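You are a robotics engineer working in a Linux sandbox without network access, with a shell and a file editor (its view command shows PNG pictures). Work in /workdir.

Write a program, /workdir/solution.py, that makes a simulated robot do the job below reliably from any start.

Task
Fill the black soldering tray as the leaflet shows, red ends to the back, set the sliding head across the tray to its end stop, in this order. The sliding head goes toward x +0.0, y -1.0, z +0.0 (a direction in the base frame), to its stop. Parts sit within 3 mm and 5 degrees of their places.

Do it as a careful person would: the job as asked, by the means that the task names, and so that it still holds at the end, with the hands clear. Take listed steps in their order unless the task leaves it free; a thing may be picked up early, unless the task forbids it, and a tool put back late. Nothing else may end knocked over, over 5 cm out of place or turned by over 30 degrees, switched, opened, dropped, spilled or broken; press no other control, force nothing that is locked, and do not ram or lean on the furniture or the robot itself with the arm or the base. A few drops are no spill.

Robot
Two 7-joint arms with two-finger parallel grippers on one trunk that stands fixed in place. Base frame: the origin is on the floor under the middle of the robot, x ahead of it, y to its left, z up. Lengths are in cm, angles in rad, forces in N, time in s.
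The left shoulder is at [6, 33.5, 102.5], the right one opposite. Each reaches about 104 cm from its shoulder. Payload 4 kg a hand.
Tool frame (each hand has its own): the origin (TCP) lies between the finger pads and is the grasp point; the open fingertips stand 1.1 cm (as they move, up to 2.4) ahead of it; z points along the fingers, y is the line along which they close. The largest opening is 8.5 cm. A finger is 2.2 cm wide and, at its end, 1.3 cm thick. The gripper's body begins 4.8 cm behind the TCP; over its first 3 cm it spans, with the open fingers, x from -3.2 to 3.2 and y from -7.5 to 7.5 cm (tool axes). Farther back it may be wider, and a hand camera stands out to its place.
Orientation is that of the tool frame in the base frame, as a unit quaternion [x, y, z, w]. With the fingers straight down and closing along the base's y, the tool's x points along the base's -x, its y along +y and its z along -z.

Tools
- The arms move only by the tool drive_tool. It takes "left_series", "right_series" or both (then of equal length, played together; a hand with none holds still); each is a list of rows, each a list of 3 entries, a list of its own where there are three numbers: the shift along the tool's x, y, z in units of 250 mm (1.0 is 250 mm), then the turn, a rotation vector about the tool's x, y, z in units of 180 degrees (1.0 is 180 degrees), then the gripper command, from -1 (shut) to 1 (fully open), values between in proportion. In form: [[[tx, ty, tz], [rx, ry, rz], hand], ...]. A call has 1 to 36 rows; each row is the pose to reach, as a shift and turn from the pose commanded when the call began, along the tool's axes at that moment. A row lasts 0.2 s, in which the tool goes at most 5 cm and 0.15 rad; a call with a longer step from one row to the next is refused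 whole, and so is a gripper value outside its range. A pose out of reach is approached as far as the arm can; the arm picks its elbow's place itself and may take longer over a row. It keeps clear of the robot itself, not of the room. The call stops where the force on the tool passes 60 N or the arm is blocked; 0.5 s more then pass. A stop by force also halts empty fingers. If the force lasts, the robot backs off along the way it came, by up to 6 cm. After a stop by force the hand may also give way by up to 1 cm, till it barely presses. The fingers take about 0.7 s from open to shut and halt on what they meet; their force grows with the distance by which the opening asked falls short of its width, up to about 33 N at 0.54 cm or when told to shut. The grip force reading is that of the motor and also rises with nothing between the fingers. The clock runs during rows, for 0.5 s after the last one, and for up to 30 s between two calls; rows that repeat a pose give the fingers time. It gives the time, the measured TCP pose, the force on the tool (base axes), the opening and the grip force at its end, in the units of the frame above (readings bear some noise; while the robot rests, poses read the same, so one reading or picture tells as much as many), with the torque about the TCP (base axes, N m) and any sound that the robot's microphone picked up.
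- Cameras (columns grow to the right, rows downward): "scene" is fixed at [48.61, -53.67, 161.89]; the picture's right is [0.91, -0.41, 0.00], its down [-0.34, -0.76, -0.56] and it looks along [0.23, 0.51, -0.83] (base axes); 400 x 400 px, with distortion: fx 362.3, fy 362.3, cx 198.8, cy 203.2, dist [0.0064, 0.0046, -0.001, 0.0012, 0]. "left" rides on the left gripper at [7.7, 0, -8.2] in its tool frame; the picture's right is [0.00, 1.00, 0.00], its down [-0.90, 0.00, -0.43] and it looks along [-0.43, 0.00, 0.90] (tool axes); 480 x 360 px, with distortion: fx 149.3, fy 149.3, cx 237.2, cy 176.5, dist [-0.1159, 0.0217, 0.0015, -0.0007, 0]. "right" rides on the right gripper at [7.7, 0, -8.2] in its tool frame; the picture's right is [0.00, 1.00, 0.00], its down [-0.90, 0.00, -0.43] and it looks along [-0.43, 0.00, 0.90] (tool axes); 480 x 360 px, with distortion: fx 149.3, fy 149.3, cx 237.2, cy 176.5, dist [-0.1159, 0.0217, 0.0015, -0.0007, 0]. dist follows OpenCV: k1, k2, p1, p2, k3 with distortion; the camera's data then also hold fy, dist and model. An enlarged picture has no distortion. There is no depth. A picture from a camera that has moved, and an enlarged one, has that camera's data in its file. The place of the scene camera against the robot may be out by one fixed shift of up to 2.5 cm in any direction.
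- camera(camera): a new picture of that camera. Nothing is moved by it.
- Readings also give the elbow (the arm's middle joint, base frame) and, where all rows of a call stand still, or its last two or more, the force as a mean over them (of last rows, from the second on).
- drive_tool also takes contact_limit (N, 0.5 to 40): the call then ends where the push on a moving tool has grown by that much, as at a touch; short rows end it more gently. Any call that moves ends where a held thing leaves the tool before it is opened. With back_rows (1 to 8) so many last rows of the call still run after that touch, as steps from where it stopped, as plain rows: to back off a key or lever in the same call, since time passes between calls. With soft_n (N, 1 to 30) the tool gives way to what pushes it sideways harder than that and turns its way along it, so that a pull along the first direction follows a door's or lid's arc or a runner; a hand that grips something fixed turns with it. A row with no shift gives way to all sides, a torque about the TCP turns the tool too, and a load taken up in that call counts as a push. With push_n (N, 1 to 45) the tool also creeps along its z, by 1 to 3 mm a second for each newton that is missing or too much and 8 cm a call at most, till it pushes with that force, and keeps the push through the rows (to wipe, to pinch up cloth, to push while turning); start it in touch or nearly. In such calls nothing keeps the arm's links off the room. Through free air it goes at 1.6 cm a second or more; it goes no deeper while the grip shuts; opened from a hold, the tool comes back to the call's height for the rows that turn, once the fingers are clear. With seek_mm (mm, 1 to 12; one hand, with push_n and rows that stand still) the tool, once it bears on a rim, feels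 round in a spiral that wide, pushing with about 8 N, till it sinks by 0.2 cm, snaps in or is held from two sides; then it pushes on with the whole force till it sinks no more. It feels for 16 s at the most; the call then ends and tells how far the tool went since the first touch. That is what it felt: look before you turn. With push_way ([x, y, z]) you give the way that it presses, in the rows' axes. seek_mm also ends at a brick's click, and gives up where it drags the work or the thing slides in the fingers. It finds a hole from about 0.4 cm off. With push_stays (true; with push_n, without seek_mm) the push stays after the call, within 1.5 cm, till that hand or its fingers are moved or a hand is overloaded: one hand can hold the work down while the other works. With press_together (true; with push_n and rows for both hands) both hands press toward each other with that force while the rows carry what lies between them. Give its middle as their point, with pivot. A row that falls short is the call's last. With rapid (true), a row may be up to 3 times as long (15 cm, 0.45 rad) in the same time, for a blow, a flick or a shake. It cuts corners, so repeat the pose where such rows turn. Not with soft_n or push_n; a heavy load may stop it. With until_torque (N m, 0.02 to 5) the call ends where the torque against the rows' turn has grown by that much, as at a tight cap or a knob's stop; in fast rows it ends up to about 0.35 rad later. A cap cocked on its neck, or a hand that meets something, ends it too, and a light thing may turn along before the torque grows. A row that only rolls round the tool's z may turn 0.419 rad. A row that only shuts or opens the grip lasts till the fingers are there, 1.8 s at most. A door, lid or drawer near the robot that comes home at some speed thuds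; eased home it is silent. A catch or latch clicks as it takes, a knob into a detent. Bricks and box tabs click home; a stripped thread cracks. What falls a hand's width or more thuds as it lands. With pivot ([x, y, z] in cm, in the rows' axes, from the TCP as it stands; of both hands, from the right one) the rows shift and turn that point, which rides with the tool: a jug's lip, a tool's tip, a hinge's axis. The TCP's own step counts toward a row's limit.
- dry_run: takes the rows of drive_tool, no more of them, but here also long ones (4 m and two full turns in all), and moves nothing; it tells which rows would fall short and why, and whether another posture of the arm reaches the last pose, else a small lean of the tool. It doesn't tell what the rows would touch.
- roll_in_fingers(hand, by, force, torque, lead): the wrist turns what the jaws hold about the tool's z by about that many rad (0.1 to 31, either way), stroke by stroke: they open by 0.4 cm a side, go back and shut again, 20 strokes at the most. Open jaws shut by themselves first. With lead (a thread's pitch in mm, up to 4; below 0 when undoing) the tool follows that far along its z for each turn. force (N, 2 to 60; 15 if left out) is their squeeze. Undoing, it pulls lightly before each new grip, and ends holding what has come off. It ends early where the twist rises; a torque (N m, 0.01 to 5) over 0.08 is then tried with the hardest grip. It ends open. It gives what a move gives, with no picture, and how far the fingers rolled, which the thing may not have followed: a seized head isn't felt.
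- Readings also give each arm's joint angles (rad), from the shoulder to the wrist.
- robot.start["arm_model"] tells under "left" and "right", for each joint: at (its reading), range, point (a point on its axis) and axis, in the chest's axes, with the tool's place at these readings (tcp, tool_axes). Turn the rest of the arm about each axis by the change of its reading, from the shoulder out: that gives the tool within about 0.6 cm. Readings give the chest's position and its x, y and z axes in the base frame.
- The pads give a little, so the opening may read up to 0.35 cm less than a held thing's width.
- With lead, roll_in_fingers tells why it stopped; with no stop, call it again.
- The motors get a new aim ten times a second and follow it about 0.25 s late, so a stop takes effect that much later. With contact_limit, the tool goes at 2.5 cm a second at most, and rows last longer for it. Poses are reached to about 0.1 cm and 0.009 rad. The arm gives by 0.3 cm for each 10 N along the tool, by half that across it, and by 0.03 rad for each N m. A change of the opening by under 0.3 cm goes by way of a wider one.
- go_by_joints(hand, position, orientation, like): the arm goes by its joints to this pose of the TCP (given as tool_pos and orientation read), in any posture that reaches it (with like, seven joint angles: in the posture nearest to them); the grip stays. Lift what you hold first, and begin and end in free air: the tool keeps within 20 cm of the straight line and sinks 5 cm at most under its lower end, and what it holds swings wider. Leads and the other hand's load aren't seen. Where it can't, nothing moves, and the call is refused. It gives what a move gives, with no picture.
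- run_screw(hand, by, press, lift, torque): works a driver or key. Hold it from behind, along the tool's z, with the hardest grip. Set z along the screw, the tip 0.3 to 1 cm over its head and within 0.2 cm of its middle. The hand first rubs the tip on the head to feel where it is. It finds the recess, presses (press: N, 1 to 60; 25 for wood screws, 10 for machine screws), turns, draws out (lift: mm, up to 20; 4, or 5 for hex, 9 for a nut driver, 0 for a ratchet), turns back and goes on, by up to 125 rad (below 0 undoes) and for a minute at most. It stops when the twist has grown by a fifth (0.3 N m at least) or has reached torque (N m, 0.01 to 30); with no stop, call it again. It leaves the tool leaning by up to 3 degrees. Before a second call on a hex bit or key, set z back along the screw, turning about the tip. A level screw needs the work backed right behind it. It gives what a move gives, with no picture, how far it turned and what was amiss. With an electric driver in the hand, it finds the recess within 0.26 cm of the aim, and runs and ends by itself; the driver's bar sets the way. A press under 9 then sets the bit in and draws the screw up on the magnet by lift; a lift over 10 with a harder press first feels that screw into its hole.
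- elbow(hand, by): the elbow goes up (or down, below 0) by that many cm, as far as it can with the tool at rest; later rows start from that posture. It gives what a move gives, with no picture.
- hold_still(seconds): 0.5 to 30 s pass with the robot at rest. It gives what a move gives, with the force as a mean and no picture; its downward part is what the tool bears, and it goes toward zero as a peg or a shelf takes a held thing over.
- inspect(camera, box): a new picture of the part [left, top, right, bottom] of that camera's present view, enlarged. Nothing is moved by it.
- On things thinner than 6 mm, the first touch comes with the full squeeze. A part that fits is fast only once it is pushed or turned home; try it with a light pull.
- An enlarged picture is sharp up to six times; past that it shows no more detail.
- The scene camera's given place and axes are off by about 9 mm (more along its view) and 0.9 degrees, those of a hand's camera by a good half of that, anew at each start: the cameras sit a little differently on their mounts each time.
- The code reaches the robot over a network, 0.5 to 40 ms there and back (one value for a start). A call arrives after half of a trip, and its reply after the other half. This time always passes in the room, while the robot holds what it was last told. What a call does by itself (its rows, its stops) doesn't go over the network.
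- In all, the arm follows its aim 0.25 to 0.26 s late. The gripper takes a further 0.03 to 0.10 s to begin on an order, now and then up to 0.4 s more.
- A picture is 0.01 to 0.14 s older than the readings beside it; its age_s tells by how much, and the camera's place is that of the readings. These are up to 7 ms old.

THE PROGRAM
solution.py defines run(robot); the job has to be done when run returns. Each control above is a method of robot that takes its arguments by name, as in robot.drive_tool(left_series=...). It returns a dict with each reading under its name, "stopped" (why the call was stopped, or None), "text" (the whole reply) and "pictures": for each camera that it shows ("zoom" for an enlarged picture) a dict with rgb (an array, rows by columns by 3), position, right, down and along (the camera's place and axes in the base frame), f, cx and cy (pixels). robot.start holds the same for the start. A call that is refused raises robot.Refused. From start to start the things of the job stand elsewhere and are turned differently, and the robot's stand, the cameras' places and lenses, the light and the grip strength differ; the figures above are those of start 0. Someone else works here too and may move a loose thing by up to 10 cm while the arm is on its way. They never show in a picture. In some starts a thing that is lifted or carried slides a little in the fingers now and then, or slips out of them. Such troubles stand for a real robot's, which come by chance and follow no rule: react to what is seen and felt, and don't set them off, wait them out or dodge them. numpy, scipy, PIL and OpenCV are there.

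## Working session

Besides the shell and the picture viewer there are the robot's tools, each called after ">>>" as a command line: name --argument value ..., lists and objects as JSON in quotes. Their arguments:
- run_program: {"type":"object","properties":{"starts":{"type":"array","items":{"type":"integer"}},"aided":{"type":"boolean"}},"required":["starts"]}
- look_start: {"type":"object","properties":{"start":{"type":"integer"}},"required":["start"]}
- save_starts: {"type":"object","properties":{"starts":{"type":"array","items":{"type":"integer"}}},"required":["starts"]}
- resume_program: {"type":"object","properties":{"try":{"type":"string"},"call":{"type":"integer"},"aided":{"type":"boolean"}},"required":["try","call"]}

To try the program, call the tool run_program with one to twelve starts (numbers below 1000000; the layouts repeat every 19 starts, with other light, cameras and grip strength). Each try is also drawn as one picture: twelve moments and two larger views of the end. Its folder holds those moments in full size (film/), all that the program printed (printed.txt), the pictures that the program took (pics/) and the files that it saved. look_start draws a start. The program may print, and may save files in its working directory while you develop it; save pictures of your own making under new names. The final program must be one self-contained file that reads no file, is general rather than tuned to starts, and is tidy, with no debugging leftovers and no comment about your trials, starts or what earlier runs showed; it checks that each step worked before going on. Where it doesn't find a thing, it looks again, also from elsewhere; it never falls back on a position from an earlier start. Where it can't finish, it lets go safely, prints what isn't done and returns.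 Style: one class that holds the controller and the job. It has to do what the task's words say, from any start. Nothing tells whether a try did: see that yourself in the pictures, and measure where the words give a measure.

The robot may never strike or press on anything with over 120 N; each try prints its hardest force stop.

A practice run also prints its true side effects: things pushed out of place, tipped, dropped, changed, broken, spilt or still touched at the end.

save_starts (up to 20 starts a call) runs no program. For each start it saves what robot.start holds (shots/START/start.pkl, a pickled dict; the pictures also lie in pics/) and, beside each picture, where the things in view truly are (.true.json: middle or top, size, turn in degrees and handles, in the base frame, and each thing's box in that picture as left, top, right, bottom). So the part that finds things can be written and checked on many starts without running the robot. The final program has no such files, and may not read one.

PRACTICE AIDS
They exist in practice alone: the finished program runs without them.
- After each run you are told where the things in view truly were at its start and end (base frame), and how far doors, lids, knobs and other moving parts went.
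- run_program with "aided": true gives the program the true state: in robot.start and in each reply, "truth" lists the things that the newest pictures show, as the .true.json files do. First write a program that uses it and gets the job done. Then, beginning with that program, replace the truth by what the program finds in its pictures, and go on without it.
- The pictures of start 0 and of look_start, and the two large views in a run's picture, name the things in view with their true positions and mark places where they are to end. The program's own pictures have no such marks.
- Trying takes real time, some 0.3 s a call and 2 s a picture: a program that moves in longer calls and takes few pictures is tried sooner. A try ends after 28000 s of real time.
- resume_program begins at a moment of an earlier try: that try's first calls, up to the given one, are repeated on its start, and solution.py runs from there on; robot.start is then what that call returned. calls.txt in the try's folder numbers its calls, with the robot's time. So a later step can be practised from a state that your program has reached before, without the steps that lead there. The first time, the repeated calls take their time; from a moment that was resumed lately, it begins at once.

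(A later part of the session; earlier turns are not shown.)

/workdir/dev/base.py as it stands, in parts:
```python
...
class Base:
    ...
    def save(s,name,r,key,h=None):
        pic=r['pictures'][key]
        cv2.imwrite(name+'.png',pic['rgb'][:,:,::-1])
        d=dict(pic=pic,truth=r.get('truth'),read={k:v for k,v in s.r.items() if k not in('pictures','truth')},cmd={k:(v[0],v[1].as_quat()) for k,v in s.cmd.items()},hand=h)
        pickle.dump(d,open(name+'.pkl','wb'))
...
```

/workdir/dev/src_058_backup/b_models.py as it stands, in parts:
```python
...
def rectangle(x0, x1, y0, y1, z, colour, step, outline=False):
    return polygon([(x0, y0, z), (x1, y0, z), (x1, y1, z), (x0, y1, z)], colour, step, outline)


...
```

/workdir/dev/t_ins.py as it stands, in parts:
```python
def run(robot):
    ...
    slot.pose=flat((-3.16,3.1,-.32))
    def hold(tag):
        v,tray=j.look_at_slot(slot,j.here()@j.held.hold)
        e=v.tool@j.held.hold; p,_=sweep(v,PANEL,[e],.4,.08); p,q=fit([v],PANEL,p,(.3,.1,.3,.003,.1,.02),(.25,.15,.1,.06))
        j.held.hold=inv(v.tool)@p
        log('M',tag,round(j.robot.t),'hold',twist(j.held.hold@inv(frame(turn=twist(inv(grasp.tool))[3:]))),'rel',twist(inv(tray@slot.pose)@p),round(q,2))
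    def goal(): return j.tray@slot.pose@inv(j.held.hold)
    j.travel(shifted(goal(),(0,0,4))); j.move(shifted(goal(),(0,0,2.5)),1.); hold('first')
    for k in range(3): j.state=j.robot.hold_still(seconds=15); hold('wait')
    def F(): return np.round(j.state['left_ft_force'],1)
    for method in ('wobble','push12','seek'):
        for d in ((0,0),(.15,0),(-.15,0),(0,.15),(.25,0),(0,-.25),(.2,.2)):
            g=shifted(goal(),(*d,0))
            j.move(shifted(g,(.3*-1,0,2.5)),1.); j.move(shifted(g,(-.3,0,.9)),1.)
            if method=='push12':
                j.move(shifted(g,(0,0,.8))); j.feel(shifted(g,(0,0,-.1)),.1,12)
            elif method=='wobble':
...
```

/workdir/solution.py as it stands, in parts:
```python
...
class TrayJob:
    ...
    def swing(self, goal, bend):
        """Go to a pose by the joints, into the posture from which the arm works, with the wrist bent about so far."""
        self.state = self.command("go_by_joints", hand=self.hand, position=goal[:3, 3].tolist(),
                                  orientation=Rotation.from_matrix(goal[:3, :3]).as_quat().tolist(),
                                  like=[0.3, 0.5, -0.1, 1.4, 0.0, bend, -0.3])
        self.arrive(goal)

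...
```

View /workdir/dev/review/135.png

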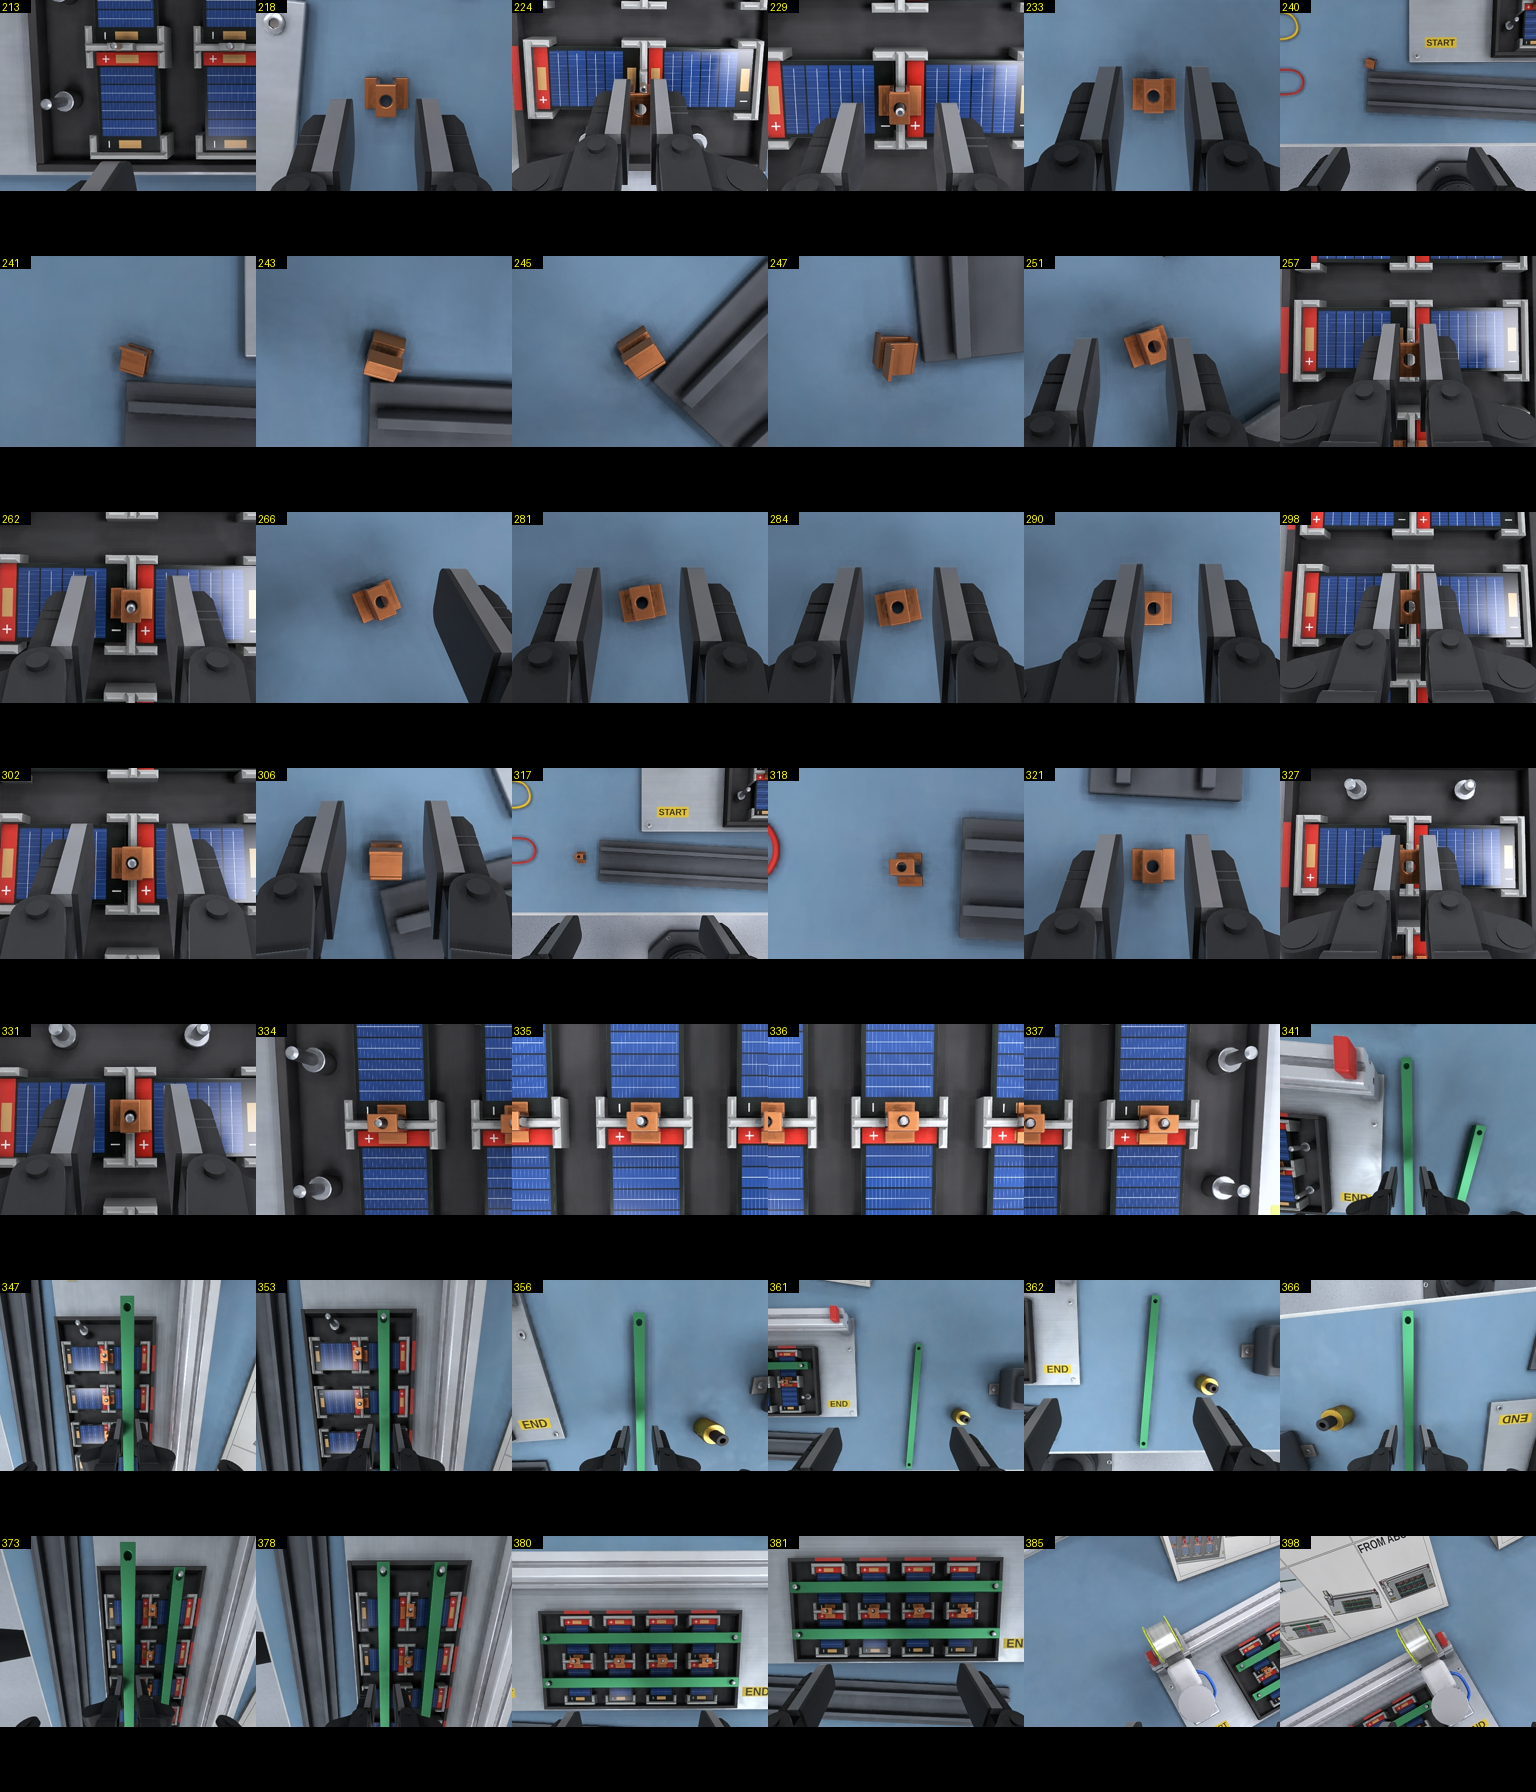

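View /workdir/dev/review/133.png

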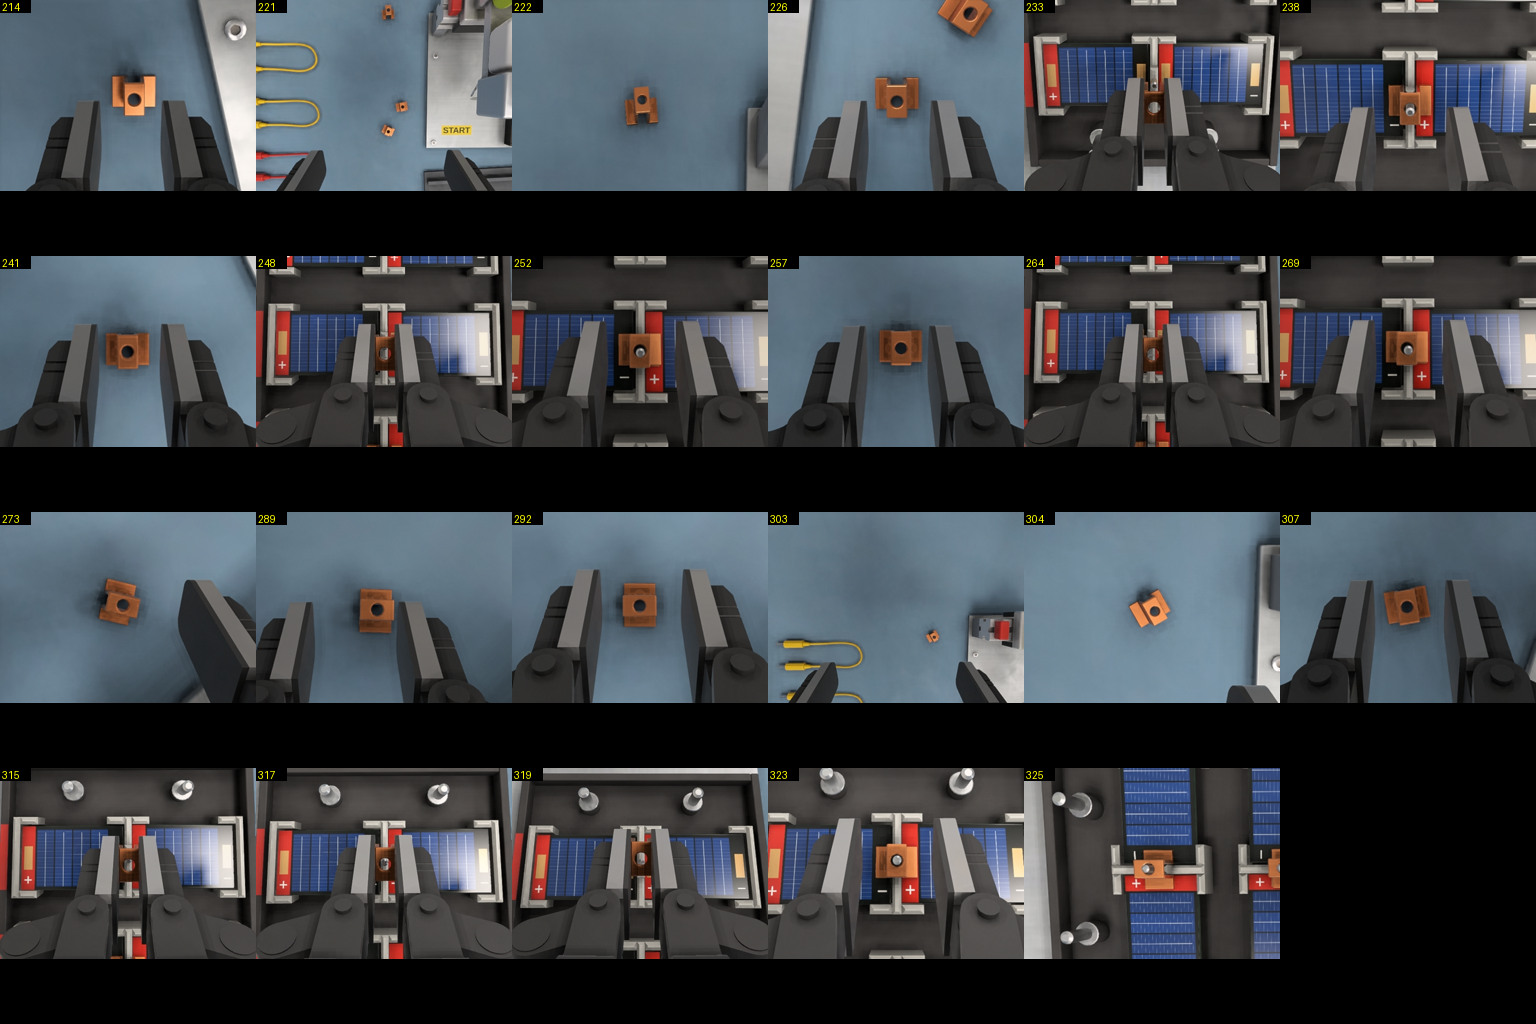

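View /workdir/dev/review/134.png

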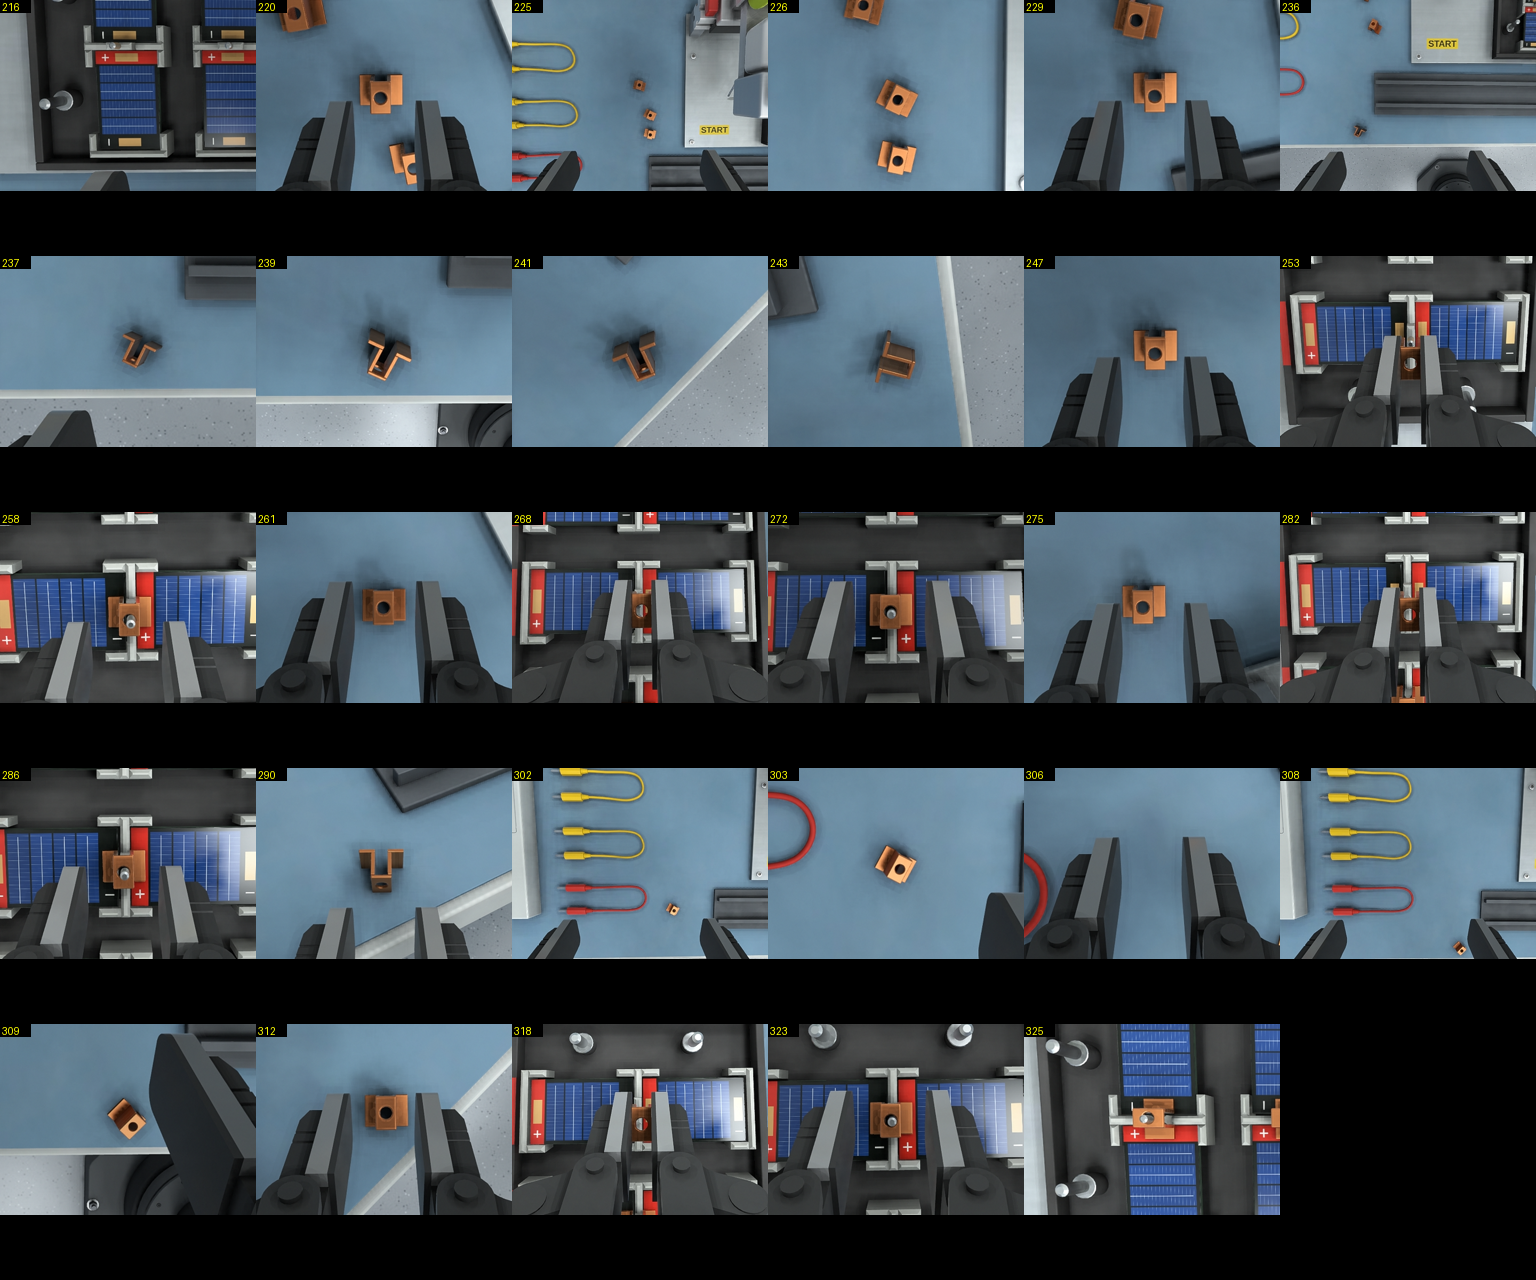

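View /workdir/dev/review/144.png

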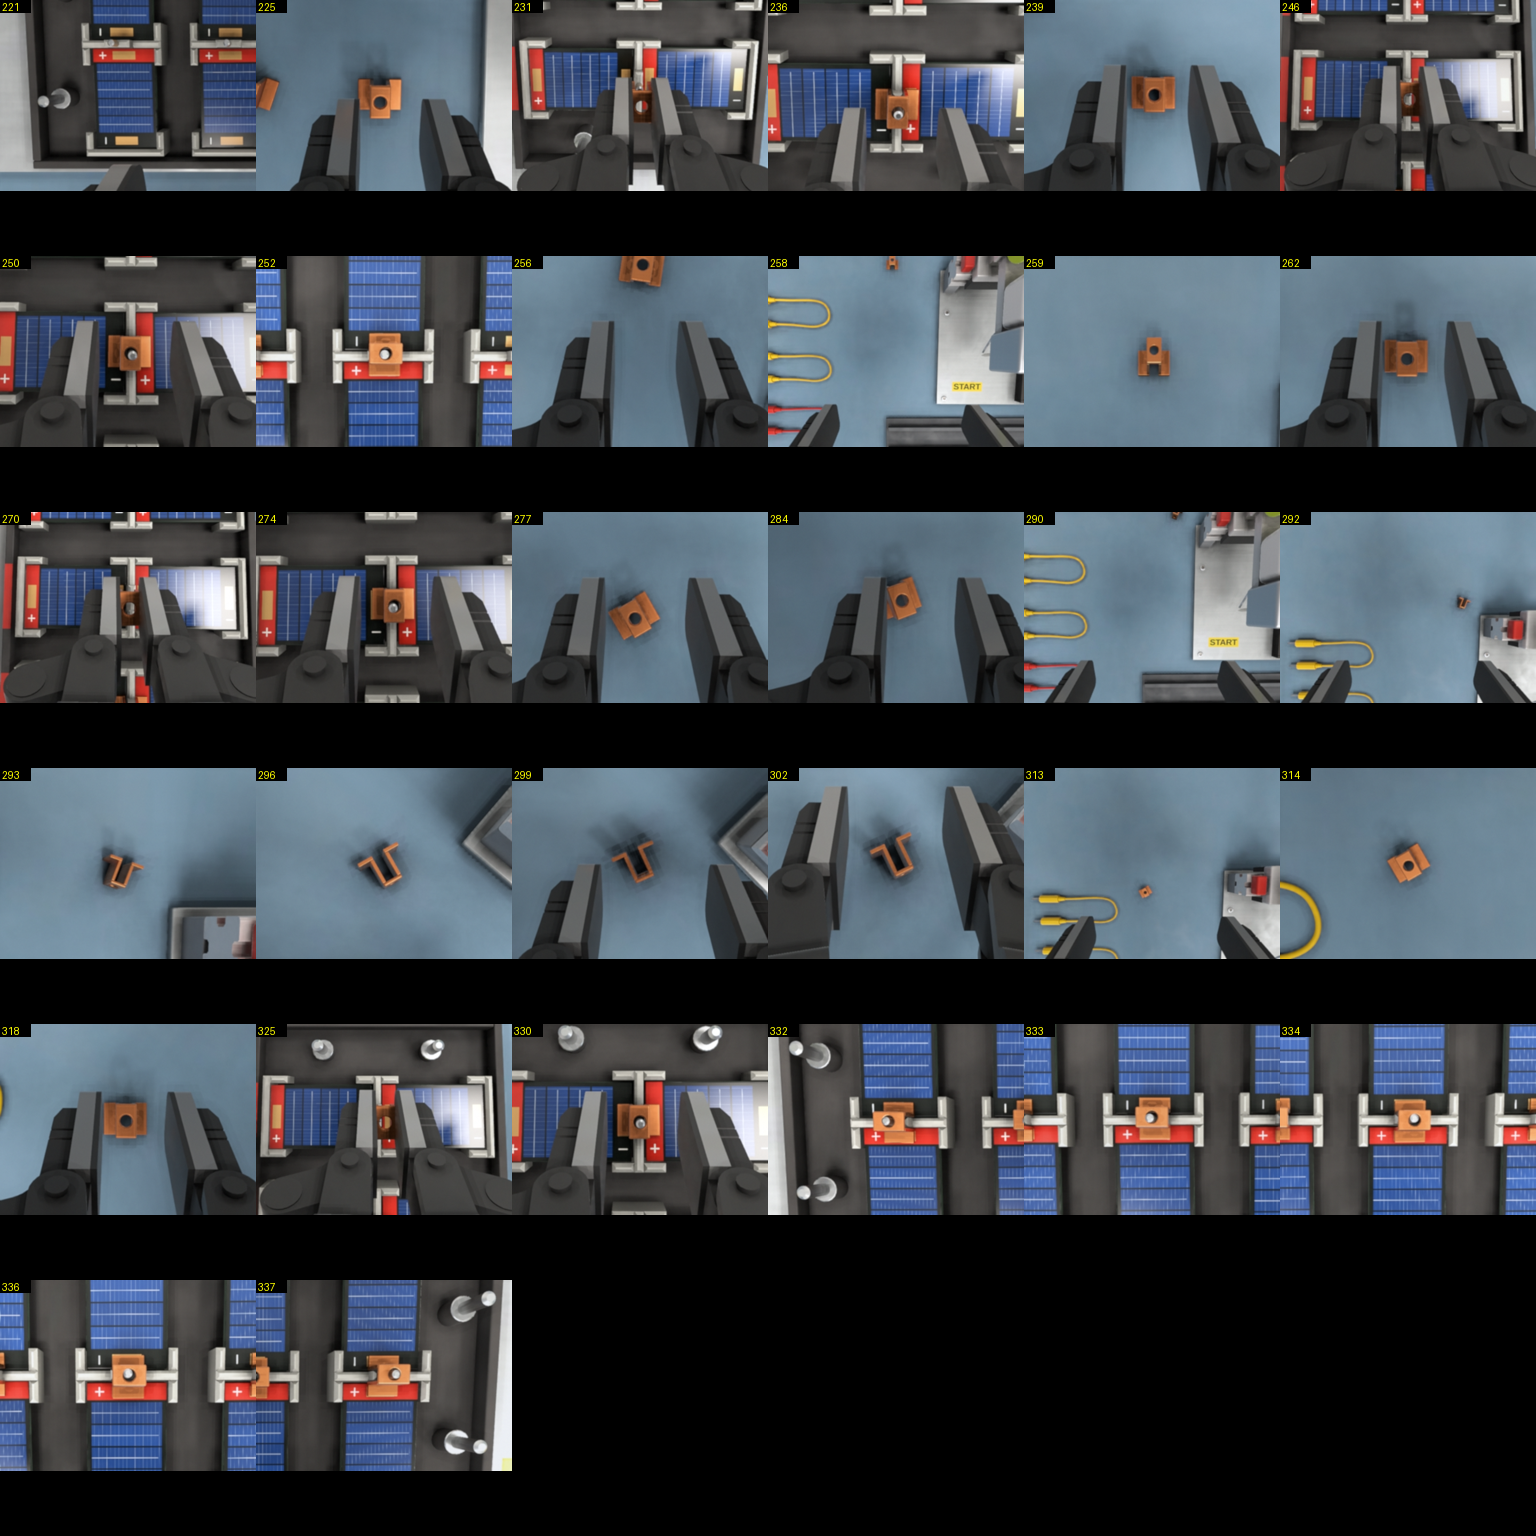

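```bash
cd /workdir && for s in 133 134 135 136 137 138 139 140 141 142 143 144; do echo -n "$s "; awk '{print $4}' runs/058_start$s/calls.txt | sed 's/drive_tool/D/;s/inspect/i/;s/go_by_joints/G/;s/camera/c/;s/dry_run/r/;s/hold_still/h/;s/elbow/e/' | tr -d '\n' | sed -E 's/DDDDDDDDD+/[L]/g;s/DDDDDDDD/8/g;s/DDDDDDD/7/g;s/DDDDDD/6/g;s/DDDDD/5/g;s/DDDD/4/g;s/DDD/3/g;s/DD/2/g;s/D/1/g'; echo; done; sed -n 793,835p solution.py
```

```text
133 GG1i1i1i1i1i1i2i1i1i1i1i2iii2iiii1ii1iiiiiii1i2iiii3i5i3i2i5i3i3i5i3i2i5i3i3i6i3i3i6i3i3i5i3i3i6i3i1iiiiiiii2i5ii3i5i3i2i5i3i3i6i3i3i[L]i2i[L]ii2i6i1i1i3i1iiii3i5i4i2i5i4i1ii3i[L]i1
134 GG1i1i1i1i1i1i2i1i1i1i1i2iii2iiii1ii1iiiiiii1ii2ii2iii2i5i3i2i5i1i3i3i5i3i3i6i3i3i6i3i3i5i3i2i5i3i3i6i3i1iiiiiiii2i4ii2i5ii1i1i1i2i5i3i2i5i3i2i5i3i2i[L]ii2i1ii2i5i3i1iiii3i5i4i2i5i4i1ii3i[L]i1
135 GG1i1i1i1i1i1i2i1i1i1i1i2iii2iii1iii1iiiiiii1i2ii2iii2i5i3i2i5i3i3i5i3i3i6i3i3i6i3i3i5i3i2i5i3i3i6i3i1iiiiiiii3i5i3i3i5ii1i1i1i2i5i3i3i[L]i2i5i6i3i2i[L]ii2i5i3i1iiii3i5i4i2i4ii3i5i4i1ii3i[L]i1
136 GG1i1i1i1i1i1i2i1i1i1i1i1i1i2iii2iiiii1iiiiiii1iii2ii2iii2i5i3i2i5i3i3i5i3i3i6i3i3i6i3i3i5i3i2i5i3i3i6i3i1iiiiiiii2i5i3i1i2i5i3i2i5i3i1i2i5i1i3i1iiii1i3i5i4i2i5i4i1ii3i[L]i1
137 GG1i1i1i1i1i1i1i1i2i1i1i1i1i2iii2iiii1iii1iiiiiiii1iii2ii3i5i3i2i5i3i3i5i3i2i5i3i3i6i3i3i6i3i3i5i3i3i6i3i1iiiiiiii3i5i3i2i5i3i2i5i3i3i6i3i1iiii3i5i4i2i5i4i1ii3i[L]i1
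138 GG1i1i1i1i1i1i1i1i2i1i1i1i1i2iii2iiiii1iiiiiiii1ii2iii3i5i3i2i5i3i3i5i3i2i5i3i3i6i3i3i6i3i3i5i3i3i6i3i1iiiiiiii3i5i3i2i5i1i3i3i5i3i3G1i6i3i1iiii3i5i4i2i5i4i1ii3i[L]i1
139 GG1i1i1i1i1i1i2i1i1i1i1i2iii2iiiii1iiiiiii1iii2iii3i5i3i2i5i3i3i5i3i2i5i3i3i6i3i3i6i3i3i5i1i3i3i6i3i1iiiiiiii3i5i3i3i6i3i1i1i2i6i3i3i6i3i1ii1iii3i5i4i2i5i4i1ii3i[L]i1
140 GG1i1i1i1i1i1i2i1i1i1i1i2iii2iiii1ii1iiiiiii1ii2ii2iii2i5i3i2i5i3i3i5i3i3i6i3i3i6i3i3i5i3i2i5i3i3i6i3i1iiiiiiii3i5i3i2i5ii2i5i3i3i6i3i2i6i4i1iiii4i5i4i2i5i4i1ii3i[L]i1
141 GG1i1i1i1i1i1i2i1i1i1i1i2iii2iiii1i1i1ii1iiiiiiii1i2ii3i5i3i2i5i1i3i3i5i3i2i5i4i3i3i6i3i3i6i3i3i5i3i3i6i3i1iiiiiiii3i5i3i2i6i3i3i6i3i3i6i3i1iiii3i5i4i2i5i4i1ii3i[L]i1
142 GG1i1i1i1i1i1i2i1i1i1i1i2iii2iiiiii1iiiiiii1ii2ii2iii2i5i3i2i5i3i3i5i3i3i6i3i3i6i3i3i5i3i2i5i3i3i6i3i1iiiiiiii2i5i3i3i6i3i3i6i3i2i[L]ii2i6i3i1iiii4i5i4i2i5i4i1ii3i[L]i1
143 GG1i1i1i1i1i1i2i1i1i1i1i1i2iii2iiii1ii1iiiiiiii1i2i2ii2i5i3i2i5i3i3i5i3i3i6i3i3i6i3i3i5i3i2i5i3i3i6i3i1iiiiiiii3i5i3i2i5i3i3i6i3i3i1iii2i6i3i1iiii3i5i4i2i5i4i1ii3i[L]i1
144 GG1i1i1i1i1i1i1i1i2i1i1i1i1i2iii2iiii1ii1iiiiiii1ii2ii2iiii2i5i3i2i5i3i3i5i3i3i6i3i3i6i3i3i5i3i2i5i3i3i6i3i1iiiiiiii2i5i3i2i5i3i1i2i1ii2i6i3i2i5i5i1ii1i2i2i[L]ii2i6i3i1iii1ii4i5i4i2i5i4i1ii3i[L]i1
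    def command(self, control, **arguments):
        try:
            return getattr(self.robot, control)(**arguments)
        except self.robot.Refused as refusal:
            raise Mishap(f"the robot refused a call ({refusal})") from refusal

    def drive(self, poses, **options):
        """Drive through some poses, one row each; tells whether the tool got to the last."""
        grip = 2 * self.asked[self.hand] / FULL_OPENING - 1
        for first in range(0, len(poses), 36):
            batch = poses[first:first + 36]
            steps = [twist(inv(self.here()) @ pose) for pose in batch]
            rows = [[(step[:3] / 25).tolist(), (step[3:] / np.pi).tolist(), grip] for step in steps]
            self.state = self.command("drive_tool", **{f"{self.hand}_series": rows}, **options)
            if not self.arrive(batch[-1]):
                return False
        return True

    def move(self, goal):
        return self.drive(between(self.hand, self.here(), goal) + [goal])

    def feel(self, legs, force, wobble=0.0, soft=30):
        """Creep along some legs, each a goal and a step, until something is touched; gives the distance left.

        A touch counts once it stops the tool a second time at the same place. The arm follows its rows
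        most exactly in the soft mode, which is by default so stiff that it does not give way.
        """
        poses = [self.here()]
        for goal, step in legs:
            start = poses[-1]
            way = twist(inv(start) @ goal)
            count = int(max(norm(way[:3]) / step, norm(way[3:]) / .05)) + 1
            poses += [start @ frame(way[:3] * k / count, way[3:] * k / count) for k in range(1, count + 1)]
        for k in range(2, count):
            poses[-k] = shifted(poses[-k], wobble * np.array([np.cos(k), np.sin(k), 0]))
        while len(poses) > 1:
            before = self.here()
            if self.drive(poses[1:], contact_limit=force, soft_n=soft) or distance(before, self.here()) < .3:
                break
            poses = poses[max(1, np.argmin([distance(pose, self.here()) for pose in poses])):]
        return float((self.here() - goal)[:3, 3] @ unit((start - goal)[:3, 3]))

    def set_opening(self, opening):
```

```bash
cd /workdir && cat > dev/sheet2.py <<'EOF'
import sys, glob, os
from PIL import Image, ImageDraw
out = sys.argv[1]
W,H = 160,120; cols = 12
tiles=[]
for s in sys.argv[2:]:
    files = sorted(glob.glob(f'runs/058_start{s}/pics/*_zoom.png'))
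    calls = [l.split()[3] for l in open(f'runs/058_start{s}/calls.txt')]
    seq = ''.join('i' if c=='inspect' else 'D' for c in calls)
    k = seq.rfind('iiiiiiii')
    first = seq[:k+8].count('i')
    mine = files[first:-2]
    for f in mine: tiles.append((s,f))
    while len(tiles)%cols: tiles.append(None)
sheet = Image.new('RGB', (W*cols, H*(len(tiles)//cols)))
for k,t in enumerate(tiles):
    if t is None: continue
    s,f=t
    im = Image.open(f).convert('RGB'); im.thumbnail((W,H))
    d = ImageDraw.Draw(im); d.rectangle((0,0,50,12), fill='black'); d.text((2,1), s+':'+os.path.basename(f)[:3], fill='yellow')
    sheet.paste(im, (W*(k%cols), H*(k//cols)))
sheet.save(out); print(sheet.size)
EOF
python dev/sheet2.py dev/review/a.png 140 142 143 139; python dev/sheet2.py dev/review/b.png 136 138 141 137
```

```text
(1920, 1440)
(1920, 1200)
```

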